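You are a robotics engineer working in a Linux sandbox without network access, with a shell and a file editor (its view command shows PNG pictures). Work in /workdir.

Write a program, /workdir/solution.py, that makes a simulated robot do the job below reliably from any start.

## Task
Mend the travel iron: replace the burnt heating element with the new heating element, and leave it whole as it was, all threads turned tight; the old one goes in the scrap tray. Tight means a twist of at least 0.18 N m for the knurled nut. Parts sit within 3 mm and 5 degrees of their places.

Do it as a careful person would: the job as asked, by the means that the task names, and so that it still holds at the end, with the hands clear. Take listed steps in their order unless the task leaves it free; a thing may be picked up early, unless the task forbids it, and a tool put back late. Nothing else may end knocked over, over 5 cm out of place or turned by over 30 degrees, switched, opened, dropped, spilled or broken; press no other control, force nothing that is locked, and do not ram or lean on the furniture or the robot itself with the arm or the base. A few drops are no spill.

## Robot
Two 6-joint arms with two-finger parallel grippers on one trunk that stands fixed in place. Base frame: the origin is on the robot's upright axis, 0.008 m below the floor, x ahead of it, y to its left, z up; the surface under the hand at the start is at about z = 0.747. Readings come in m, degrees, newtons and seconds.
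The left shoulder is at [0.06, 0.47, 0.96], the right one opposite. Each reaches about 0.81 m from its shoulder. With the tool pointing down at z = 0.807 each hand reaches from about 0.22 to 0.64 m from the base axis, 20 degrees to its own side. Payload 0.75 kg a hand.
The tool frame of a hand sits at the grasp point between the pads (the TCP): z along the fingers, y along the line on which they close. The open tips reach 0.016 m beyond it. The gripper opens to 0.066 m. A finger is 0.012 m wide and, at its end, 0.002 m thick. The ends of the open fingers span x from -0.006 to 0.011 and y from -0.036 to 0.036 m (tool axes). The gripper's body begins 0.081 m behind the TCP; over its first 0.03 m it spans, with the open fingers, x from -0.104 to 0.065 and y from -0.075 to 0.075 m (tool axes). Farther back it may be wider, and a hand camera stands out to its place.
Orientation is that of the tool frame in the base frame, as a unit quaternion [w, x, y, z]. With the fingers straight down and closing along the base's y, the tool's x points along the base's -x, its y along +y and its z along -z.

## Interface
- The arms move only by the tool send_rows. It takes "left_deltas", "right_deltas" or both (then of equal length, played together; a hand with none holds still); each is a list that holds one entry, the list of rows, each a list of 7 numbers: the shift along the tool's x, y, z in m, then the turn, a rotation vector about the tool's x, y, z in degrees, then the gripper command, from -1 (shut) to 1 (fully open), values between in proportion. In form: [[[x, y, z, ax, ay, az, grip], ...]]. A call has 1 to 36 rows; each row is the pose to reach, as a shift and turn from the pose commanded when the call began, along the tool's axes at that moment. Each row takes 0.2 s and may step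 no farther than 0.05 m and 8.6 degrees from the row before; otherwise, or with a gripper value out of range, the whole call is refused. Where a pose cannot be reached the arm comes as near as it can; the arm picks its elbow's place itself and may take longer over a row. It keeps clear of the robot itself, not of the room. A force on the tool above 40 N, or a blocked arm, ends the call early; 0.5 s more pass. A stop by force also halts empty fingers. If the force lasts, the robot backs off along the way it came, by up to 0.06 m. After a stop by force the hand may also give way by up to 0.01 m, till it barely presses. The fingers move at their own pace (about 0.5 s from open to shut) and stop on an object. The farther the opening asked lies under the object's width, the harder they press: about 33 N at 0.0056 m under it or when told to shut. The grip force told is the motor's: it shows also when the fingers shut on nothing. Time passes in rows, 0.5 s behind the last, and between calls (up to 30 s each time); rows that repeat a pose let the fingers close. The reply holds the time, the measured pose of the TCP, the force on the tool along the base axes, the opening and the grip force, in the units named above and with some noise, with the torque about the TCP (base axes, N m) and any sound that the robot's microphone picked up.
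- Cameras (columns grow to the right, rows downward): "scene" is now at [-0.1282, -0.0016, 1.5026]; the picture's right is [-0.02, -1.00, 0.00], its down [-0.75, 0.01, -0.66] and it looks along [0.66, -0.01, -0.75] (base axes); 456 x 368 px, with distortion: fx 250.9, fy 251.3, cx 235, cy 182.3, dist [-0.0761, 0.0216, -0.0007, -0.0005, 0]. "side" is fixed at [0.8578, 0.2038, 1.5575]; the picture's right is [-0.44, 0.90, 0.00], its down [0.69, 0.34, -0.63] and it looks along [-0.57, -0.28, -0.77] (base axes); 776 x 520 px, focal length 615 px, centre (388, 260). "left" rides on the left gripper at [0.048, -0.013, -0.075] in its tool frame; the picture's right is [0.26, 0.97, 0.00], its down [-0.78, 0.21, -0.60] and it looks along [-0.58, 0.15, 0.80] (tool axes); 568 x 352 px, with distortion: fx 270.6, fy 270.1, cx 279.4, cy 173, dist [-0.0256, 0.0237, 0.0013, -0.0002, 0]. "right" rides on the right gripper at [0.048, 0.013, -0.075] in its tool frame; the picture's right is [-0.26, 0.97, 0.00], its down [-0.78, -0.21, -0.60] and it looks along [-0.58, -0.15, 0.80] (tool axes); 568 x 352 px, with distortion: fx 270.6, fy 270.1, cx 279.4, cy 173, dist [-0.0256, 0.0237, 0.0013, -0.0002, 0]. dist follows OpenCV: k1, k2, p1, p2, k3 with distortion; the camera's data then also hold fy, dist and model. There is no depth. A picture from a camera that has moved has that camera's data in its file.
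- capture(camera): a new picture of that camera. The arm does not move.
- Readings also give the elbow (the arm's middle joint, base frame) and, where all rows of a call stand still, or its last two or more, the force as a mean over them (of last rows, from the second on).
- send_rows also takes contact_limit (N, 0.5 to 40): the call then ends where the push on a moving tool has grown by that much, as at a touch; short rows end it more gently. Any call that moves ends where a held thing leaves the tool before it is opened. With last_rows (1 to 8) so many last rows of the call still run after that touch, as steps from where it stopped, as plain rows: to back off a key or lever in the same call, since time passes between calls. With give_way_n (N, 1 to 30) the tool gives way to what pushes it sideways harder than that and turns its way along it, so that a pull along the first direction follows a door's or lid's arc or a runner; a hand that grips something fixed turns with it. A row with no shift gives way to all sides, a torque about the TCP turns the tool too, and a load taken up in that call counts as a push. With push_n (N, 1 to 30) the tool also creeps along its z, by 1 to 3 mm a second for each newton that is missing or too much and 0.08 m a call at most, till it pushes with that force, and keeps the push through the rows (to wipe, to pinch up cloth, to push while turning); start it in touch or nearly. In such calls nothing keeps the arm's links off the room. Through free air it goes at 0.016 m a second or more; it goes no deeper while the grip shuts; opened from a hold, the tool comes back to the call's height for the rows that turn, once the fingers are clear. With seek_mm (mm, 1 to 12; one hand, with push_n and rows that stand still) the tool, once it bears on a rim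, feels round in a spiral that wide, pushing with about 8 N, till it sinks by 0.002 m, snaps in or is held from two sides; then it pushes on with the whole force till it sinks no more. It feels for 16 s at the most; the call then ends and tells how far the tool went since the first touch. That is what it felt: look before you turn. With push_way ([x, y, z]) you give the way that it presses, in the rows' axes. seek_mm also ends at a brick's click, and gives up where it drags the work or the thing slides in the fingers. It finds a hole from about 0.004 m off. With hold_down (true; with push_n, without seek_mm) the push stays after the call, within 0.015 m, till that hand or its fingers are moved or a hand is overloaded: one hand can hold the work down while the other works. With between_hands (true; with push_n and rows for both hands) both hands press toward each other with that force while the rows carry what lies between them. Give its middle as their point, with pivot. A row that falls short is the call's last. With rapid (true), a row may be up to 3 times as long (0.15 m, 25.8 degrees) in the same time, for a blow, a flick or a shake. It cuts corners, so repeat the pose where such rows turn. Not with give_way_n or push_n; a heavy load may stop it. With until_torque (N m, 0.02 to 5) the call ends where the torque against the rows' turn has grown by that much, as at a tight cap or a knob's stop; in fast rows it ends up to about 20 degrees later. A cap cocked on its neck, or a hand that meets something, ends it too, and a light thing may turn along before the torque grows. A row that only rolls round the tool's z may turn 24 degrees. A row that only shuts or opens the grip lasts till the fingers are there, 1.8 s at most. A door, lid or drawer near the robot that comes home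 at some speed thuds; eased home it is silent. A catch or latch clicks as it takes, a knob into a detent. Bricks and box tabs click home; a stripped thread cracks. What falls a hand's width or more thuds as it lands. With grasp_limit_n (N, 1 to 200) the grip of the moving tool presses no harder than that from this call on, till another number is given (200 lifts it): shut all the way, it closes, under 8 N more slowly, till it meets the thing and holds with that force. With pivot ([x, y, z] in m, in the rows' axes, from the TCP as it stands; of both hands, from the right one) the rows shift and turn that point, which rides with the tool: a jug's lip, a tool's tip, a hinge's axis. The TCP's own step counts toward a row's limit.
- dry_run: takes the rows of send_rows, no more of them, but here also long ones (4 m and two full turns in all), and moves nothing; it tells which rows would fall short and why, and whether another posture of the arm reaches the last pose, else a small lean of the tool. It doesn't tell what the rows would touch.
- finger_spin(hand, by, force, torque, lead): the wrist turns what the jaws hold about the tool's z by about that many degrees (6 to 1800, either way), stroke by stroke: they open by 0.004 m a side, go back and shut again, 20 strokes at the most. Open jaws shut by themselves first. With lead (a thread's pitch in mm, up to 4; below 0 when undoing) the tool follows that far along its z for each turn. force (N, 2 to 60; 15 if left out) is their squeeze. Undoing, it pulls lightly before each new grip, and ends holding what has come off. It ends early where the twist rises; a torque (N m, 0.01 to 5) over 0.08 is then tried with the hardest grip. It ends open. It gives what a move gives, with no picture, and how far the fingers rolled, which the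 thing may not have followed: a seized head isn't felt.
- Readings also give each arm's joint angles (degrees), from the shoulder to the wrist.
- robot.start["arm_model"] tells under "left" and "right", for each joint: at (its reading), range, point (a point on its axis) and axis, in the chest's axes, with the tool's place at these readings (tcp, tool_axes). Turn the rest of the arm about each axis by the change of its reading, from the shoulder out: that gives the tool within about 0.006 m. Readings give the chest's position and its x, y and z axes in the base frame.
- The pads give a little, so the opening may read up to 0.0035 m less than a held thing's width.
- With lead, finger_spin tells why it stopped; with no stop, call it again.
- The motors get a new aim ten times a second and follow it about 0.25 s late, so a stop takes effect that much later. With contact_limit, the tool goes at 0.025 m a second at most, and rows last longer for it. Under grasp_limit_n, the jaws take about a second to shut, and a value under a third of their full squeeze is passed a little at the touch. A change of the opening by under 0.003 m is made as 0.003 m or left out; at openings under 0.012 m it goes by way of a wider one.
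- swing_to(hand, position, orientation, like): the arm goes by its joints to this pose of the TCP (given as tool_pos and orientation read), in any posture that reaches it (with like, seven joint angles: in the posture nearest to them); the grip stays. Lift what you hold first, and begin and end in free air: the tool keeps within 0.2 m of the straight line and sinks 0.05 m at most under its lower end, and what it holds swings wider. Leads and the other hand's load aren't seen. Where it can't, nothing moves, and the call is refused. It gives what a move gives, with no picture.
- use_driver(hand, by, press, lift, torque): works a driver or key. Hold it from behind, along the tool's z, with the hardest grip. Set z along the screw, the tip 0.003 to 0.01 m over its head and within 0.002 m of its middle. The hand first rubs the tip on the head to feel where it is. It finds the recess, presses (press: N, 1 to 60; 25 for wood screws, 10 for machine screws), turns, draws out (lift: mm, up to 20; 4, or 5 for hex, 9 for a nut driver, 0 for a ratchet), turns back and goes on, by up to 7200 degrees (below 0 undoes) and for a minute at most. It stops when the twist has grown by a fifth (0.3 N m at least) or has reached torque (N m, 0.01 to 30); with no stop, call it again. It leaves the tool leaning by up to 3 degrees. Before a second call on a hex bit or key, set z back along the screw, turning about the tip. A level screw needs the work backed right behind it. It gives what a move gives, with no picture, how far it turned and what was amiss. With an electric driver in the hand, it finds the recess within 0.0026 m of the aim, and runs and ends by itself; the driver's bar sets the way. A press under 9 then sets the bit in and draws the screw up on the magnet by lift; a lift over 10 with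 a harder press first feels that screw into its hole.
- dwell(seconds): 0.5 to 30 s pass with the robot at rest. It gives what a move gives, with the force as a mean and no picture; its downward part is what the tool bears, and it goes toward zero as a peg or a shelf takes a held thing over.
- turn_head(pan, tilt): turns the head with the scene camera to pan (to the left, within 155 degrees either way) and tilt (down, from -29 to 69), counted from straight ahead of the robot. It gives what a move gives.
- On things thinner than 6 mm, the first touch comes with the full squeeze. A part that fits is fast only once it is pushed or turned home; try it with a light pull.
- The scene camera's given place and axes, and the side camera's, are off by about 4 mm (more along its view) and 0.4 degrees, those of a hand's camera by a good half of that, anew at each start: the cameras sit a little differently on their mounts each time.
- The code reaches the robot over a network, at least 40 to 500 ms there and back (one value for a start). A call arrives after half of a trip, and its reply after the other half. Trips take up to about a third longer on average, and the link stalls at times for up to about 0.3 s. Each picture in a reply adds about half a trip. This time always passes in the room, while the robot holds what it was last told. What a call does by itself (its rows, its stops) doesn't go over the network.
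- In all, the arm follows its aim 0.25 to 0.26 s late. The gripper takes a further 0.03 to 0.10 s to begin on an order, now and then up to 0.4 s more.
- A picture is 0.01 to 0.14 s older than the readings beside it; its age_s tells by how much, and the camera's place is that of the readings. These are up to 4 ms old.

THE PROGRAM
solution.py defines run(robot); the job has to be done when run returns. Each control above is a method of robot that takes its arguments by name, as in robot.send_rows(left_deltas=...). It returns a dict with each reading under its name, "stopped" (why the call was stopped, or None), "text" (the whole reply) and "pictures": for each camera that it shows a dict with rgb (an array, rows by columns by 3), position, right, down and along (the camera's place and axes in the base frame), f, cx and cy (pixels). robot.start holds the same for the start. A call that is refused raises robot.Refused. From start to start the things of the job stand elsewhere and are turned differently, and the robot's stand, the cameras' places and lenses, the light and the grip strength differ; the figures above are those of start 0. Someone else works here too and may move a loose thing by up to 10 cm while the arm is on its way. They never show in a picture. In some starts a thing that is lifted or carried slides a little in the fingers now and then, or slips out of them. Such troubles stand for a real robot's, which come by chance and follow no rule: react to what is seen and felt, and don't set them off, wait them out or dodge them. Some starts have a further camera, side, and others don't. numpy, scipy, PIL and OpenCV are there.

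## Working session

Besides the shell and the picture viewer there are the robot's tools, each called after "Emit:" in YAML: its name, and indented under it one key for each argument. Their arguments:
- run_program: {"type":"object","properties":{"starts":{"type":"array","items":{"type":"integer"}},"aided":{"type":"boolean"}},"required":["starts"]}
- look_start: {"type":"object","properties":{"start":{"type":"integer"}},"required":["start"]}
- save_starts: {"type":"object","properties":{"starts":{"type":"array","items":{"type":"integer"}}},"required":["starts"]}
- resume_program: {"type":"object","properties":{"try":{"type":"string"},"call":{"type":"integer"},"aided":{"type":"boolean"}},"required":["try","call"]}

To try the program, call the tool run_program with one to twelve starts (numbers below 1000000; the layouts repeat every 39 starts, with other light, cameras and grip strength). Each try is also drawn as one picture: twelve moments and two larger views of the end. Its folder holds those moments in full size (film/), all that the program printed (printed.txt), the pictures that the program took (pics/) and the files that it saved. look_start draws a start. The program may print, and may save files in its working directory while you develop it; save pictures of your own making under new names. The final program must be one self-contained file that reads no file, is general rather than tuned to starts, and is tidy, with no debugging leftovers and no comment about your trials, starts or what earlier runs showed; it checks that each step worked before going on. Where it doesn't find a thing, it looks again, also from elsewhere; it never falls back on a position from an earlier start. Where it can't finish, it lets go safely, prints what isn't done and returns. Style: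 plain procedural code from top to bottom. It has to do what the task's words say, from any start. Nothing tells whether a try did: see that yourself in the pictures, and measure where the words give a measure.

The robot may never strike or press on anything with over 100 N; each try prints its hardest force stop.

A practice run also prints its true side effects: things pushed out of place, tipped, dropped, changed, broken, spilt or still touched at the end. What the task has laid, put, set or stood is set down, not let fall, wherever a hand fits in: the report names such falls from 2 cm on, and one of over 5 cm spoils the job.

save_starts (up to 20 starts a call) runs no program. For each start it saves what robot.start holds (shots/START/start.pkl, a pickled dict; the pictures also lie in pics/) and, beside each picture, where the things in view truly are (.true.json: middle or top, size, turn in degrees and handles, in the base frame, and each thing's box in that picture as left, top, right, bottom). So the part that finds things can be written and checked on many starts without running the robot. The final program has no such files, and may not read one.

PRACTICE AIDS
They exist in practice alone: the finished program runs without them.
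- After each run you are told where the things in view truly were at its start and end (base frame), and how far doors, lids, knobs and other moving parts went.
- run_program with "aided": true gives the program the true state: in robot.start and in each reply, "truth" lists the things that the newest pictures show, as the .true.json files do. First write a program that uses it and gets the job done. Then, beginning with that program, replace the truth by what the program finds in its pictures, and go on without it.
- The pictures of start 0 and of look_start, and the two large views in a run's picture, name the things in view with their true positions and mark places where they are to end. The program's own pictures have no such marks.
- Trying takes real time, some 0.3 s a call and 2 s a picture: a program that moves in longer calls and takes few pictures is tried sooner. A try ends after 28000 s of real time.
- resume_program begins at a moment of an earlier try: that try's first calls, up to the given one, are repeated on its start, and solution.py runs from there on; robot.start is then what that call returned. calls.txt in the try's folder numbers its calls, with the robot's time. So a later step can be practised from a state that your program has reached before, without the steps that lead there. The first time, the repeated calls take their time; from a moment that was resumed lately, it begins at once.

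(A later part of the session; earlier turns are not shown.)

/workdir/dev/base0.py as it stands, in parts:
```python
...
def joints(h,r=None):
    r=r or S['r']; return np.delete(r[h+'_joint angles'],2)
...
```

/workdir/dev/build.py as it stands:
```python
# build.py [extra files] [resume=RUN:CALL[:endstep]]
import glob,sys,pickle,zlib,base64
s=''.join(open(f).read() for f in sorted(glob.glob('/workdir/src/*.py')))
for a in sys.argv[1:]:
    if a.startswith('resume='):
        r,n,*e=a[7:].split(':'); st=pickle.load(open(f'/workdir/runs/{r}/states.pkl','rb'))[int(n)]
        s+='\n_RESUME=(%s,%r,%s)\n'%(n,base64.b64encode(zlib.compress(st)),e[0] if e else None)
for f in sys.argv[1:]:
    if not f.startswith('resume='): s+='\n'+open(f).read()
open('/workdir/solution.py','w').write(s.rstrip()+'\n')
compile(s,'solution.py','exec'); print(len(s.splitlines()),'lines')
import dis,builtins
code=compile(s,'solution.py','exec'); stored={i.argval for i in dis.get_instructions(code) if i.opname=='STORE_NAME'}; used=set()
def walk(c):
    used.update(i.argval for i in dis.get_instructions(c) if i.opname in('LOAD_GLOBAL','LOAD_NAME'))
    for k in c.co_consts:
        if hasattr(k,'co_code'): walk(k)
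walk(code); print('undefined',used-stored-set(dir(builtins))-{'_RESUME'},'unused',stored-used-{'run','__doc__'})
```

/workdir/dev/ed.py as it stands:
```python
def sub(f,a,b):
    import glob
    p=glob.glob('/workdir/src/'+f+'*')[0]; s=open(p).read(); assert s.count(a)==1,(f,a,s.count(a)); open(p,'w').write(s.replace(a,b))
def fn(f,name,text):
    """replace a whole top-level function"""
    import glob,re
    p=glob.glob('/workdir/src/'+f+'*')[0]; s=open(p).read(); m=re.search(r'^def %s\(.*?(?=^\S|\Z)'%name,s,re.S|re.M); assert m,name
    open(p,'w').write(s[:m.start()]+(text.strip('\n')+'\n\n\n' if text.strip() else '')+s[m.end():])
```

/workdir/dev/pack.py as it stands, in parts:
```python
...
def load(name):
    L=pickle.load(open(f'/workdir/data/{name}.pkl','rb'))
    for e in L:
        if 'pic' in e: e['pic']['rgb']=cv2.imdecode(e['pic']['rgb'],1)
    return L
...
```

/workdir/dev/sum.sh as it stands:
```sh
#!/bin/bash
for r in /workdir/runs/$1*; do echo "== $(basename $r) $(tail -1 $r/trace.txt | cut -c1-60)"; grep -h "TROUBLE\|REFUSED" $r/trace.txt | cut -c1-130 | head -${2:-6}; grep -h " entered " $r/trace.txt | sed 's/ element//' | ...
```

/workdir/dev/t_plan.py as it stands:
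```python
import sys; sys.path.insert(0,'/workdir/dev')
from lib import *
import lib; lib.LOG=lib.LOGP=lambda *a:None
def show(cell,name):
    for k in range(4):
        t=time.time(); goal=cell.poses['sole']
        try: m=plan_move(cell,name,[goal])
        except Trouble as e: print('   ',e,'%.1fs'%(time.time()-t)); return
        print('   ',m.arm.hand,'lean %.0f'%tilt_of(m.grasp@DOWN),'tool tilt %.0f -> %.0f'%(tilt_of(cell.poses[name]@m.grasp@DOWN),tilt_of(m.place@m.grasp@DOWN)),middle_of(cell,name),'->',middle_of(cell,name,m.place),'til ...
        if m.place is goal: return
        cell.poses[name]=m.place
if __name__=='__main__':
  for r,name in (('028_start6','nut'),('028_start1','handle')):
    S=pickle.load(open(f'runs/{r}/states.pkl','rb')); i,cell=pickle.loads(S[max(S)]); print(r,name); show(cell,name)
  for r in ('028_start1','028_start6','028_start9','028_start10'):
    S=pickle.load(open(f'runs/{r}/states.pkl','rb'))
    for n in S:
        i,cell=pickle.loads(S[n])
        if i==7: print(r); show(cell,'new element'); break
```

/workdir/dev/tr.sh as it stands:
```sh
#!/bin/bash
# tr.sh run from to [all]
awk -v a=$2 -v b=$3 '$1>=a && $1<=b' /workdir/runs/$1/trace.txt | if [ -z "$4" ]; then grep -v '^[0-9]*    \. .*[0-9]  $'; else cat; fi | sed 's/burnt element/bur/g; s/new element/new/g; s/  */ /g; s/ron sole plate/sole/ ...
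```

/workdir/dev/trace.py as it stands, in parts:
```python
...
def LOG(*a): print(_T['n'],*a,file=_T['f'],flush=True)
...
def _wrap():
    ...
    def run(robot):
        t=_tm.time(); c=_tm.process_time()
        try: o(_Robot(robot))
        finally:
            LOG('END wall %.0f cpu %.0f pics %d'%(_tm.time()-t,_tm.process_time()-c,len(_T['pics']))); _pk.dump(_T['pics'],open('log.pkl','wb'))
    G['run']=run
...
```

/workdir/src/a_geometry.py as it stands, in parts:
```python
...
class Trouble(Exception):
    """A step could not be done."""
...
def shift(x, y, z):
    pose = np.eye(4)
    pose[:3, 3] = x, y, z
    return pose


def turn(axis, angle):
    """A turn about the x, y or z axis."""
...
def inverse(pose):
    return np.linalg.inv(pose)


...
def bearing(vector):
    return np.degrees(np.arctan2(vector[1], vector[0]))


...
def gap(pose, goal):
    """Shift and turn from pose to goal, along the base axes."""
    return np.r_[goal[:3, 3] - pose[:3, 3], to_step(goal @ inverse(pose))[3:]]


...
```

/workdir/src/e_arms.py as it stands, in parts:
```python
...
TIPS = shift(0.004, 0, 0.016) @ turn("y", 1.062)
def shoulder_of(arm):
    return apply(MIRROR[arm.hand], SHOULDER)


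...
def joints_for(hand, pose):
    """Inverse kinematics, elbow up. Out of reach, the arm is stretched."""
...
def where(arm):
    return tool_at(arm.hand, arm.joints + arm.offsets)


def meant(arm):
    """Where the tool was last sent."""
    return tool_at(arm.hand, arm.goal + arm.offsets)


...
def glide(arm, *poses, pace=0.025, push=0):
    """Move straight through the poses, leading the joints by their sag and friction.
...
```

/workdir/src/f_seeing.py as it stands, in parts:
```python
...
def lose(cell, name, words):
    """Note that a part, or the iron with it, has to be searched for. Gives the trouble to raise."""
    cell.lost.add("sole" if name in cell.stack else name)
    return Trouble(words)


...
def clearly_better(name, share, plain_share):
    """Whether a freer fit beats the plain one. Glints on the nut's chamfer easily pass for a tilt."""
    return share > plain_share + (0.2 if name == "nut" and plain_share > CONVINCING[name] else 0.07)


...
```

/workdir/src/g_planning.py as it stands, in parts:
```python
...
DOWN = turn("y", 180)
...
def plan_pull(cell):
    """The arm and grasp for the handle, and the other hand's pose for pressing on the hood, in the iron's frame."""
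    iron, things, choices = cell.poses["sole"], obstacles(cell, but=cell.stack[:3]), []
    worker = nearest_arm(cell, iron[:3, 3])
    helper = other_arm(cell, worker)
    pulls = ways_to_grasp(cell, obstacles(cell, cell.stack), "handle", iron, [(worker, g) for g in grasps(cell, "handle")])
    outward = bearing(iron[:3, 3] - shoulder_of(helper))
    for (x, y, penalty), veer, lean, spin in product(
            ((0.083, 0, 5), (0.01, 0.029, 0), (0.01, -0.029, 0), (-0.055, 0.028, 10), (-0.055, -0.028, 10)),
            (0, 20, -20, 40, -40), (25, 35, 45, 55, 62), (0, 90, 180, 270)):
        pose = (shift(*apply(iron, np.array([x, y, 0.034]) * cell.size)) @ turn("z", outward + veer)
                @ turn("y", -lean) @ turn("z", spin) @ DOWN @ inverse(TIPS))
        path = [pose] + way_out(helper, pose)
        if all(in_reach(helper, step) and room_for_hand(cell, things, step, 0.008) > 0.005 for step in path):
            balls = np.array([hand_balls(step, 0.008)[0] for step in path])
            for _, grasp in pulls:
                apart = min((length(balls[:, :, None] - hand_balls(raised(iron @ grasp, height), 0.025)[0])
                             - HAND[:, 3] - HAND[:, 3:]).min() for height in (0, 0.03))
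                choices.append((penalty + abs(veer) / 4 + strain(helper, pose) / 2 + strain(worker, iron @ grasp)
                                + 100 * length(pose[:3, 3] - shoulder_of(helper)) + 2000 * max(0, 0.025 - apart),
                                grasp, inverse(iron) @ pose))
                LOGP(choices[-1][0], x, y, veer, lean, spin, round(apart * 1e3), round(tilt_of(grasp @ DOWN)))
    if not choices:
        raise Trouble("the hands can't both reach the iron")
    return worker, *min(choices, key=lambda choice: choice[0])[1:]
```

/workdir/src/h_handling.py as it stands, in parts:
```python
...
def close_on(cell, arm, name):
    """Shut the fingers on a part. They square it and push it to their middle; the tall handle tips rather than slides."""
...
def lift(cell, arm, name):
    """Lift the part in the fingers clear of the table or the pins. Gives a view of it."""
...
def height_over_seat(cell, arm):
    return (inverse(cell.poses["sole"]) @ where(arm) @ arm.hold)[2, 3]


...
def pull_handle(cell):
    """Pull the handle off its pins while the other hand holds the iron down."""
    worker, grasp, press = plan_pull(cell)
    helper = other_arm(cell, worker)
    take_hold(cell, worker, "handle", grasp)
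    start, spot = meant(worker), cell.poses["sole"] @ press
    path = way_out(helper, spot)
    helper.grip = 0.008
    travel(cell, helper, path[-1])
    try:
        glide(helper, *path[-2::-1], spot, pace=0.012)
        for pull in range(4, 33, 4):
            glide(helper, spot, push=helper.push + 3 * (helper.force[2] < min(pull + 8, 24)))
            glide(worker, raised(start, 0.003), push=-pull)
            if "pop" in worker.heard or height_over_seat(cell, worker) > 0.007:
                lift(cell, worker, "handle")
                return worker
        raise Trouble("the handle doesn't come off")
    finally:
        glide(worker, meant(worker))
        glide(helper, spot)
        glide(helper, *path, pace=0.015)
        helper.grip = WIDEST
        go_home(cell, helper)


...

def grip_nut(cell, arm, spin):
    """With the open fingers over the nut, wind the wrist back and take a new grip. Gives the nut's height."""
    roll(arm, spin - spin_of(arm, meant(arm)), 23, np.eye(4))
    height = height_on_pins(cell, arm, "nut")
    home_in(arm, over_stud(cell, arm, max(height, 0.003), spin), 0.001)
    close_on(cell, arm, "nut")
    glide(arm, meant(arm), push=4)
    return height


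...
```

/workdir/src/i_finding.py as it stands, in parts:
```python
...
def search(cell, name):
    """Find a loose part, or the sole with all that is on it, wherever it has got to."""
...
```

View /tmp/z.png

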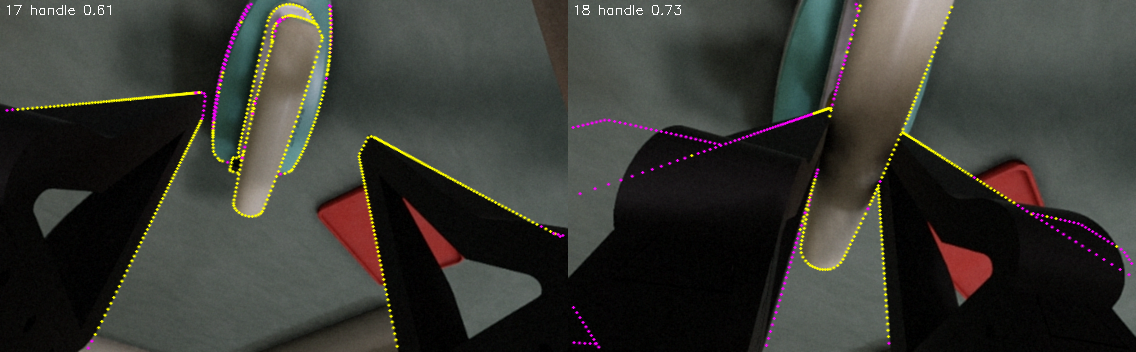

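```bash
cd /workdir && cat > dev/pulls.py <<'E'
import sys; sys.path.insert(0,'/workdir/dev')
from t_plan import *
import re
out=[]
for r in sorted(sum((glob.glob('runs/'+p+'*') for p in sys.argv[1:]),[])):
    if not os.path.exists(r+'/trace.txt'): continue
    t=open(r+'/trace.txt').read(); m=re.search(r'pull_handle.*?lift +\w+ handle',t,re.S)
    if not m: continue
    L=[l for l in m.group(0).split('\n') if ' . send' in l]
    z=lambda l:np.array([float(x) for x in re.search(r'\[(.*?)\]',l).group(1).split()]); F=lambda l:eval(re.search(r'F (\[.*?\])',l).group(1))
    H=[l for l in L if float(re.search(r'op([\d.]+)',l).group(1))<10]; H=[l for l in H if z(l)[2]<z(H[-1])[2]+25]
    S=pickle.load(open(r+'/states.pkl','rb')); cell=[pickle.loads(b)[1] for b in S.values() if pickle.loads(b)[0]==3][0]
    for a in cell.arms: a.barred=[]
    R=[]; lib.LOGP=lambda *a:R.append(a); plan_pull(cell); b=min(R); side=min([x[0] for x in R if x[1]==0.01] or [999])
    out.append('%s x%d l%d s+%.0f n%d dz%.0f F%.0f/%.0f pull%.0f up%.0f%s'%(r.split('start')[1],b[1]*1e3,b[4],side-b[0],len(H)-1,z(H[0])[2]-z(H[-1])[2],F(H[0])[2],F(H[-1])[2],-min(F(l)[2] for l in L[-6:]),z(L[-1])[2]-z([l for l in L if l.split()[3]==L[-1].split()[3]][-len(H)])[2],'' if any('pop' in l for l in L) else ' NOPOP'))
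out.sort(key=lambda s:s.split()[1])
for i in range(0,len(out),3): print(' | '.join(out[i:i+3]))
E
python3 dev/pulls.py 037 041 043 044
```

```text
780 x-55 l45 s+29 n2 dz0 F6/9 pull11 up3 | 783 x-55 l62 s+0 n2 dz1 F9/16 pull10 up4 | 784 x-55 l55 s+878 n4 dz7 F5/14 pull15 up8
783 x-55 l62 s+0 n1 dz0 F9/12 pull6 up2 | 798 x-55 l45 s+17 n1 dz0 F8/8 pull8 up3 | 802 x-55 l62 s+2 n3 dz1 F9/12 pull14 up8
805 x-55 l45 s+33 n1 dz0 F7/7 pull6 up4 | 807 x-55 l45 s+28 n1 dz0 F8/6 pull7 up4 | 810 x-55 l45 s+14 n2 dz0 F8/10 pull13 up6
812 x-55 l45 s+21 n2 dz0 F8/13 pull12 up4 | 817 x-55 l35 s+14 n2 dz1 F6/10 pull11 up4 | 788 x10 l62 s+0 n3 dz1 F11/15 pull19 up6
34 x83 l55 s+13 n5 dz-0 F8/21 pull19 up29 | 38 x83 l45 s+14 n3 dz0 F13/14 pull17 up7 | 781 x83 l35 s+8 n2 dz-0 F5/10 pull14 up4
782 x83 l45 s+7 n1 dz0 F8/10 pull5 up2 | 785 x83 l45 s+19 n2 dz0 F9/10 pull10 up5 | 786 x83 l45 s+29 n3 dz1 F8/15 pull19 up6
787 x83 l45 s+27 n1 dz0 F9/8 pull8 up3 | 38 x83 l45 s+14 n3 dz-0 F13/11 pull17 up12 | 787 x83 l45 s+27 n1 dz0 F8/10 pull8 up3
789 x83 l55 s+5 n2 dz1 F9/13 pull12 up3 | 790 x83 l35 s+16 n2 dz0 F4/11 pull14 up6 | 791 x83 l55 s+28 n4 dz-0 F8/18 pull20 up22
793 x83 l45 s+20 n1 dz0 F7/9 pull8 up4 | 794 x83 l45 s+18 n1 dz0 F10/11 pull4 up4 | 796 x83 l45 s+30 n1 dz0 F7/9 pull7 up5
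797 x83 l55 s+18 n3 dz0 F8/14 pull18 up8 | 799 x83 l45 s+891 n1 dz0 F9/7 pull3 up5 | 800 x83 l62 s+882 n4 dz8 F6/16 pull21 up4
801 x83 l45 s+19 n5 dz1 F9/21 pull20 up27 | 803 x83 l35 s+13 n2 dz0 F7/10 pull11 up4 | 804 x83 l45 s+17 n6 dz1 F10/21 pull21 up28
818 x83 l45 s+14 n5 dz-0 F11/21 pull20 up28 | 806 x83 l55 s+14 n5 dz9 F12/17 pull19 up11 NOPOP | 808 x83 l45 s+24 n2 dz1 F8/11 pull14 up5
809 x83 l55 s+11 n1 dz0 F11/12 pull4 up3 | 811 x83 l55 s+14 n2 dz-0 F8/12 pull14 up4 | 813 x83 l35 s+18 n4 dz0 F7/17 pull8 up10
814 x83 l55 s+13 n3 dz0 F9/16 pull15 up7 | 815 x83 l35 s+17 n2 dz0 F8/11 pull10 up4 | 816 x83 l45 s+18 n1 dz0 F7/8 pull5 up3
```

```bash
cd /workdir && cat > /tmp/e.py <<'E'
import sys; sys.path.insert(0,'/workdir/dev')
from ed import *
sub('h','''    """Pull the handle off its pins while the other hand holds the iron down."""''','''    """Pull the handle off its pins while the other hand holds the iron down. It pops, unless it was loose already."""''')
sub('h','''    helper.grip = 0.008
''','''    helper.grip, helper.heard = 0.008, ""
''')
sub('h','''            if "pop" in worker.heard or height_over_seat(cell, worker) > 0.007:
                lift(cell, worker, "handle")
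                return worker
        raise Trouble("the handle doesn't come off")
''','''            height, held_down = height_over_seat(cell, worker), gap(spot, where(helper))[2] > -0.006
            LOG('pulled', pull, height * 1e3, gap(spot, where(helper))[:3] * 1e3)
            if "pop" in worker.heard + helper.heard or held_down and pull <= 12 and height > 0.007:
                lift(cell, worker, "handle")
                return worker
            if height > 0.012:
                break
        helper.barred.append(joints_for(helper.hand, spot))
        raise lose(cell, "handle", "the handle doesn't come off")
''')
sub('g','(0.083, 0, 5)','(0.08, 0, 5)')
sub('g','''                @ turn("y", -lean) @ turn("z", spin) @ DOWN @ inverse(TIPS))''','''                @ shift(0.003, 0, 0) @ turn("y", -lean) @ turn("z", spin) @ DOWN @ inverse(TIPS))''')
sub('h','''def grip_nut(''','''def draw_near(cell, arm):
    """Slide the iron a little toward the shoulder by its nut: a stretched arm can't press and turn truly."""
    start = where(arm)
    inward = turn("z", bearing(shoulder_of(arm) - start[:3, 3]))[:3, 0]
    glide(arm, shift(*0.013 * inward) @ meant(arm), pace=0.002)
    slide = shift(*gap(start, where(arm))[:2], 0)
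    cell.poses.update({name: slide @ cell.poses[name] for name in cell.stack})


def grip_nut(''')
sub('h','''    close_on(cell, arm, "nut")
''','''    close_on(cell, arm, "nut")
    if arm.joints[2] < 42:
        draw_near(cell, arm)
''')
E
python3 /tmp/e.py; for s in 808 815 810; do n=$(grep TROUBLE runs/044_start$s/trace.txt | cut -d' ' -f1); [ $s != 810 ] && sed -n '/STEP 4/,/STEP 5/p' runs/044_start$s/trace.txt | grep " fit .* nut" | tail -9 | sed 's/  */ /g' | cut -c1-110;  bash dev/tr.sh 044_start$s $((n-3)) $((n)) all | tail -7 | cut -c1-120; echo; done
```

```text
260 fit 32 nut 0.67 [ 1. -2.5 -3.7 -5.1 -0.2 -1.2] tilt5.3 ERR [-4.2 1.2 1.6] -24 t1
266 fit 33 nut 0.72 [-0.4 -1.1 -0.5 0.1 0.8 -0.1] tilt0.5 ERR [-5.3 3.8 4.8] -23 t0
266 fit 33 nut 0.66 [ 0.9 -4.9 -11. -5.3 -3. 0.7] tilt6.3 ERR [-5.1 3.9 6.3] -22 t0
266 fit 33 nut 0.64 [ 1.9 -8.4 -22.3 -4.5 -1.5 0.2] tilt4.9 ERR [-5.3 4.2 7. ] -23 t0
266 fit 33 nut 0.67 [-0.3 -1.2 0.6 -5.8 -2.1 0.6] tilt6.3 ERR [-5.2 3.7 5.9] -22 t0
266 fit 33 nut 0.72 [ 0.7 -1.6 -0.9 -13.9 -7.1 0.8] tilt15.4 ERR [-4.6 2.2 3.9] -22 t0
266 fit 33 nut 0.66 [ 0. -0.5 -0.8 -2.5 0.7 -0.5] tilt8.3 ERR [-5.1 3.4 5.5] -22 t0
266 fit 33 nut 0.65 [ 0.3 -1.1 -2. -4.7 -0.6 0. ] tilt9.5 ERR [-5.1 3.1 4.9] -23 t0
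266 fit 33 nut 0.51 [ 0.1 -3. 0.1 -0. -0. 0.7] tilt0.0 ERR [-4.8 1.9 1.1] -22 t0
427 fit 59 nut 0.72 [ 0.1 0.1 -0.1 1.8 -0.2 0.4] tilt8.3 ERR [-5. 1.3 0.5] -22 t0
427 fit 59 nut 0.72 [ 0.3 0.1 -0.5 1.6 -0.3 0.4] tilt8.3 ERR [-5. 1.3 0.5] -22 t0
427 fit 59 nut 0.72 [ 0.6 0. -0.9 1.5 -0.5 0.4] tilt8.3 ERR [-5.1 1.3 0.5] -22 t0
427 fit 59 nut 0.66 [-0.2 0.1 -0.1 -0. 0. -0.1] tilt0.0 ERR [-5.3 1.4 0.9] -22 t0
427 TROUBLE the nut doesn't lie as it seemed to
427 recover 
427 STEP 9 put_on nut

225 fit 30 nut 0.61 [-0.1 0.5 0.4 -7.6 -0.3 0.2] tilt7.6 ERR [ 4.6 -2.2 1.5] -171 t1
232 fit 31 nut 0.69 [ -1.1 0.8 0.6 -15.5 -4.2 -0.1] tilt16.1 ERR [ 4.1 -2. 4. ] -170 t0
232 fit 31 nut 0.59 [-0.6 -1. -8.2 -2.4 -2.8 0.5] tilt3.7 ERR [3.7 0.3 7.2] -170 t0
232 fit 31 nut 0.59 [ 0.2 -4.6 -19.1 -0.6 -3.4 0.7] tilt3.4 ERR [3.7 0.8 8.3] -170 t0
232 fit 31 nut 0.60 [-1.4 2.4 2.4 -4.8 -2.2 0. ] tilt5.4 ERR [ 3.7 -0.4 5.8] -170 t0
232 fit 31 nut 0.67 [-0.1 -0.2 -0.5 1.2 1.3 -0.3] tilt14.7 ERR [ 4. -2.2 3.5] -170 t0
232 fit 31 nut 0.61 [ 0.1 -1.1 -2. -4.6 -0. 0.2] tilt7.6 ERR [ 3.8 -0.8 5.2] -169 t0
232 fit 31 nut 0.60 [ 0.1 -1.2 -2.3 -4.3 0.4 -0.6] tilt5.9 ERR [ 3.8 -0.4 6. ] -170 t0
232 fit 31 nut 0.48 [-1.2 0.8 0. -0. 0. -0.4] tilt0.0 ERR [ 4. -2.1 2. ] -171 t0
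406 fit 57 nut 0.70 [ 0.1 0.2 -0.2 2.6 -0.7 0.4] tilt9.3 ERR [ 4.2 -5. 2.1] -169 t0
406 fit 57 nut 0.70 [ 0.4 0.3 -0.7 2.8 -0.7 0.4] tilt9.3 ERR [ 4.1 -5. 2.2] -169 t0
406 fit 57 nut 0.70 [ 0.6 0.4 -1.2 3.2 -0.7 0.4] tilt9.2 ERR [ 4.1 -5. 2.2] -169 t0
406 fit 57 nut 0.62 [ 0.1 0. -0.1 -0. -0. 0.2] tilt0.0 ERR [ 4.3 -4.9 1.9] -169 t0
406 TROUBLE the nut doesn't lie as it seemed to
406 recover 
406 STEP 9 put_on nut

376 . r t799 [ 408.9 -128.9 813.1] q5 -11.9 F [-4.8, -5.5, 1.4] Mz 0.02 op59.2 33.1 
377 . r t801 [ 408.3 -129.3 810.8] q5 -12.5 F [-11.6, -12.7, 1.0] Mz 0.02 op59.2 33.1 
378 . r t804 [ 408. -128.9 812.3] q5 -11.9 F [-11.8, -12.8, -0.4] Mz 0.0 op59.2 32.4 
378 TROUBLE the right arm can't get to [ 0.4 -0.1 0.8]
378 recover 
378 park right
378 set_down right 
```

```bash
cd /workdir && sed -i 's/(0.2 if name == "nut"/(0.25 if name == "nut"/' src/f_seeing.py; bash dev/tr.sh 044_start810 358 378 all | cut -c1-120; bash dev/sum.sh 044 0 | paste - - | cut -c1-150 | sed 's/END wall//'
```

```text
358 . r t775 [ 252.7 -300. 777. ] q5 26.6 F [0.4, 0.4, 4.2] Mz 0.1 op66.1 0.1 
359 . r t777 [ 251.4 -300.6 778.4] q5 26.6 F [0.4, -0.3, 4.0] Mz 0.07 op66.1 0.0 
359 home_in miss [ 0.3 -0.5 -0.8 0. -0.3 0.1] trim [-0.8 -0.8 0.4 -0.1 0.2 -0.2] q [ 37.4 16.2 133.1 7.9 42.3 26.8]
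360 . r t778 [ 251.5 -300.6 776.4] q5 26.6 F [-0.3, 0.4, 3.2] Mz 0.08 op66.1 0.0 
361 . r t779 [ 251.6 -300.7 774.9] q5 26.5 F [-0.2, 0.5, 4.0] Mz 0.08 op66.1 0.1 
362 . r t780 [ 251.7 -300.7 773.5] q5 26.5 F [0.8, -0.4, 3.9] Mz 0.1 op66.1 0.0 
363 . r t781 [ 251.8 -300.4 772.2] q5 26.4 F [0.3, 0.6, 3.9] Mz 0.08 op66.1 0.0 
364 . r t782 [ 252. -300.6 770. ] q5 26.3 F [0.8, 0.5, 3.8] Mz 0.05 op66.1 0.0 
365 . r t783 [ 251.7 -300.5 768.6] q5 26.3 F [0.3, 0.2, 3.6] Mz 0.11 op66.1 0.1 
366 . r t784 [ 251.8 -300.6 766.8] q5 26.2 F [-0.5, -0.1, 4.1] Mz 0.03 op66.1 0.0 
367 . r t785 [ 251.7 -300.5 764.1] q5 26.0 F [-0.1, -0.2, 4.0] Mz 0.08 op66.1 0.0 
368 . r t786 [ 251.7 -300.6 762.7] q5 26.0 F [1.1, 0.5, 4.4] Mz 0.09 op66.1 0.1 
369 . r t787 [ 251.9 -300.6 761.2] q5 25.9 F [0.9, 0.2, 3.9] Mz 0.1 op66.1 0.0 
370 . r t788 [ 252.1 -300.9 761.1] q5 25.8 F [4.9, 1.4, 10.2] Mz 0.13 op59.2 32.9 
370 lift right new
371 . r t790 [ 250.7 -302.3 788.9] q5 27.7 F [-1.0, -0.4, -10.3] Mz -0.08 op59.2 33.5 
372 fit 51 new 0.42 [ 2.6 -0.1 -0.6 -0.4 -0.4 -1.9] tilt1.6 ERR [5.4 3.7 2.9] -1 t5
372 fit 51 new 0.67 [ 0.3 -0. -0.9 0.3 -5.9 -0.1] tilt4.9 ERR [3.1 3.8 2.6] 1 t5
373 . r t796 [ 409.9 -129.7 825. ] q5 -11.3 F [-9.2, -10.7, -1.2] Mz 0.02 op59.2 32.3 
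374 . swing r t796 [ 410. -129.3 824. ] q5 -11.3 F [-11.0, -10.4, 0.6] Mz 0.02 op59.2 32.3 
375 fit 52 new 0.25 [ 1. 0.5 -0.4 0.2 0.4 1.6] tilt0.7 ERR [2.4 3.8 6.6] 2 t17
375 fit 52 new 0.68 [-0.3 -0.7 -2.8 14.5 -9.9 0. ] tilt17.2 ERR [1.1 2.6 4.2] 0 t17
376 . r t799 [ 408.9 -128.9 813.1] q5 -11.9 F [-4.8, -5.5, 1.4] Mz 0.02 op59.2 33.1 
377 . r t801 [ 408.3 -129.3 810.8] q5 -12.5 F [-11.6, -12.7, 1.0] Mz 0.02 op59.2 33.1 
378 . r t804 [ 408. -128.9 812.3] q5 -11.9 F [-11.8, -12.8, -0.4] Mz 0.0 op59.2 32.4 
378 TROUBLE the right arm can't get to [ 0.4 -0.1 0.8]
378 recover 
378 park right
378 set_down right 
== 044_start806 160  587 cpu 62 pics 22	
== 044_start807 586  1503 cpu 86 pics 78	new0 hood0 nut0 handle0 
== 044_start808 619  1589 cpu 90 pics 80	new0 hood0 nut0 handle0 
== 044_start809 602  1466 cpu 85 pics 76	new0 hood0 nut0 handle0 
== 044_start810 660  1654 cpu 93 pics 85	new0 hood0 hood1 nut0 handle0 
== 044_start811 799  2119 cpu 109 pics 96	new0 hood0 hood1 nut0 handle0 handle1 handle2 handle3 
== 044_start812 769  2139 cpu 100 pics 88	new0 hood0 nut0 nut1 handle0 
== 044_start813 609  1767 cpu 84 pics 73	new0 hood0 nut0 handle0 
== 044_start814 663  1741 cpu 125 pics 92	new0 hood0 nut0 handle0 
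== 044_start815 584  1472 cpu 96 pics 77	new0 hood0 nut0 nut1 handle0 
== 044_start816 650  1767 cpu 90 pics 81	new0 hood0 nut0 handle0 
== 044_start817 725  1801 cpu 98 pics 90	new0 new1 new2 new3 new4 new5 new6 hood0 nut0 handle0 
```

```bash
cd /workdir && sed -n '/STEP 7/,/STEP 8/p' runs/044_start817/trace.txt | grep " fit\|entered\|home_in" | sed 's/  */ /g; s/ element//g' | awk '!s[$1 $2 $4]++' | cut -c1-125 | tail -26; sed -n '/STEP 11/,$p' runs/044_start811/trace.txt | grep " fit\|entered" | sed 's/  */ /g; s/ element//g' | awk 's[$1 $2 $4]++<2' | cut -c1-125
```

```text
373 fit 53 new 0.68 [-1.1 1.2 0.7 -0. 0.4 -0.1] tilt0.3 ERR [ -1.6 -10.5 0.5] -2 t0
379 home_in miss [ 0.2 -0.1 -0.5 0. -0.2 -0.2] trim [-0.4 -0.3 0.2 -0.1 0.1 -0. ] q [37.6 40.2 83.9 0.8 52.8 55. ]
387 fit 54 new 0.68 [-0.5 0.2 0.1 -0. -0.1 0.1] tilt0.6 ERR [ -1.6 -11.4 -0.4] -1 t1
391 fit 55 new 0.52 [-6. 1.9 -0.3 -0.3 -0.7 -0.3] tilt0.5 ERR [ 2.8 -12.9 1.1] -1 t1
394 home_in miss [-0.1 0.1 0.3 -0.3 0.1 0.1] trim [ 0.8 0.8 3.1 0.2 -0.3 -0.2] q [ 41.4 57.3 41.2 4. 79.4 -122.3]
396 entered new 0 43.5 [ 1. 1.3 43.5 0.6 -0.2 0. ]
400 fit 56 new 0.63 [-0.3 0.1 0.2 0.3 0.8 -0. ] tilt0.9 ERR [ 1.8 -12.1 0.3] -1 t1
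409 home_in miss [ 0.2 -0.2 -1.2 -0.1 0. 0.1] trim [ 0.9 0.3 3.7 0.3 -0.2 -0.1] q [ 41.6 56.7 42.1 3.2 78.9 -122.1]
412 entered new 1 43.5 [ 1.5 -1.7 41.3 0.2 -0.2 -0. ]
416 fit 57 new 0.64 [-0.1 0. 0. 0. 0.1 -0.1] tilt0.3 ERR [ 2. -13.2 0.6] -1 t0
420 home_in miss [ 0.4 -0.4 -0.6 -0.3 0.1 0.3] trim [ 1.2 0.9 4.4 0.4 -0.4 -0.2] q [ 41.8 57.4 40.8 3.2 79.2 -121.8]
423 entered new 2 43.5 [ 0.8 2.9 43.7 0.4 -0.2 -0.1]
427 fit 58 new 0.62 [-0.2 0.1 0.2 0.2 0.8 -0.1] tilt1.2 ERR [ 1.5 -12.8 0.7] -2 t2
435 home_in miss [-0. -0.5 -1. -0.2 0.1 -0. ] trim [ 0.6 0.8 3.6 0.3 -0.2 0. ] q [ 42.1 55.7 44.1 2.5 77.3 -121.8]
438 entered new 3 43.5 [-1. 1.5 43.7 0.8 -0.5 0.2]
442 fit 59 new 0.61 [-0.2 0.1 0.2 0.3 0.8 -0.1] tilt1.1 ERR [ 1.3 -12. 0.9] -1 t2
443 home_in miss [0.2 0.2 1.8 0.2 0.1 0. ] trim [0. 0. 0. 0. 0. 0.] q [ 42. 56.4 43.2 1.4 77.3 -121.8]
446 entered new 4 43.5 [ 4. -0.2 42.5 0.2 -0.4 0.1]
450 fit 60 new 0.56 [-0.6 0.3 0.4 0.3 1. 0.1] tilt1.0 ERR [ 2.2 -12.1 0.5] -2 t2
452 home_in miss [-0.1 -0.1 -1.4 -0. 0.2 -0.3] trim [ 0.4 0.5 2.4 0.2 -0.2 0.1] q [ 42.8 55.9 43.8 0.6 76.5 -121.1]
454 entered new 5 43.5 [-0.9 3.8 43.3 0.3 -0.2 0.3]
458 fit 61 new 0.61 [-0. -0. 0.3 0.3 0.9 0. ] tilt1.3 ERR [ 1.3 -12.7 0.2] -1 t2
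460 home_in miss [ 0.2 0.2 -1. -0.1 -0.1 -0. ] trim [-0. 0.8 2.6 0.2 -0. -0. ] q [ 42.7 53.8 48. -0. 74.1 -120.8]
463 entered new 6 43.5 [-0.7 -3.3 36.9 0.1 0.2 -0. ]
472 fit 62 sole+new 0.70 [-0.3 -0.8 -0.1 0. 0. -0.1] tilt0.1 ERR [ 1.4 -11.9 0. ] -1 t0
472 fit 62 new 0.71 [ 0.1 0.1 0.5 -0. 0. -0. ] tilt0.1 ERR [ 1.9 -12.2 0.1] -1 t0
728 fit 88 sole+new+hood+nut 0.69 [-0.9 1.5 -0. -0. 0. -0.2] tilt0.1 ERR [-4.2 1.2 2.6] 0 t0
731 fit 89 handle 0.80 [ 0.7 0.7 -0.7 -0.3 0.2 0. ] tilt0.3 ERR [-2.9 0.1 1.1] 0 t0
731 fit 89 handle 0.80 [ 4.6 5.4 -12.6 -0.3 0.2 0. ] tilt0.4 ERR [-2.9 0.1 1.2] 0 t0
743 fit 90 handle 0.78 [-0.3 -0.4 -0.1 0. -0. -0.1] tilt0.4 ERR [-3.8 -0.6 2.2] -0 t0
743 fit 90 handle 0.80 [ 0.2 0.1 -0.6 -0. 0. -0.1] tilt0.5 ERR [-3.3 -0. 1.7] -0 t0
747 fit 91 handle 0.77 [ 0.5 -0.7 0.1 -0. 0. 0.4] tilt0.3 ERR [-2.2 2.2 2.4] -0 t5
747 fit 91 handle 0.80 [-0.7 -1.5 5. 5.4 3.2 2.2] tilt6.2 ERR [-3.5 1.4 7.3] 1 t5
750 entered handle 0 13.2 [ 1.6 -0.4 12.8 -0.2 -0.5 -0.1]
754 fit 92 handle 0.77 [ 0.4 -0.7 0.1 -0. -0. 0.2] tilt0.3 ERR [-2.5 2.1 2.6] -1 t5
754 fit 92 handle 0.82 [-0.6 -1. 3.8 3.9 2.3 1.6] tilt4.4 ERR [-3.5 1.8 6.3] 1 t5
759 entered handle 1 13.2 [-0.1 0.7 12.7 -0.1 -0.4 -0.1]
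763 fit 93 handle 0.77 [-0.3 0.4 0. 0.1 0. -0.1] tilt0.3 ERR [-2. 2.2 2. ] -1 t5
763 fit 93 handle 0.80 [-0.5 0.6 0.5 0.4 0.2 0. ] tilt0.2 ERR [-2.2 2.3 2.5] -1 t5
772 entered handle 2 13.2 [ 2.2 -1.7 13. -0.1 -0.5 -0.2]
776 fit 94 handle 0.78 [0. 0. 0.1 0. 0. 0.1] tilt0.4 ERR [-1.5 2.6 1.8] -0 t5
776 fit 94 handle 0.79 [-0.3 0.4 0.5 0.1 0.1 0.1] tilt0.5 ERR [-1.8 3. 2.2] 0 t5
784 entered handle 3 13.2 [-1. 4.3 4.3 0.1 0.3 -0.1]
797 fit 95 sole+new+hood+nut+handle 0.65 [-0.5 0.3 0. -0. 0. 0.1] tilt0.2 ERR [-4.7 1.5 2.7] -1 t0
797 fit 95 handle 0.61 [ 0.2 0.1 -0.2 0. 0. -0. ] tilt0.2 ERR [-3.7 1.1 2.6] -1 t0
```

```bash
cd /workdir && python3 dev/build.py dev/trace.py
```

```text
1765 lines
undefined set() unused set()
```

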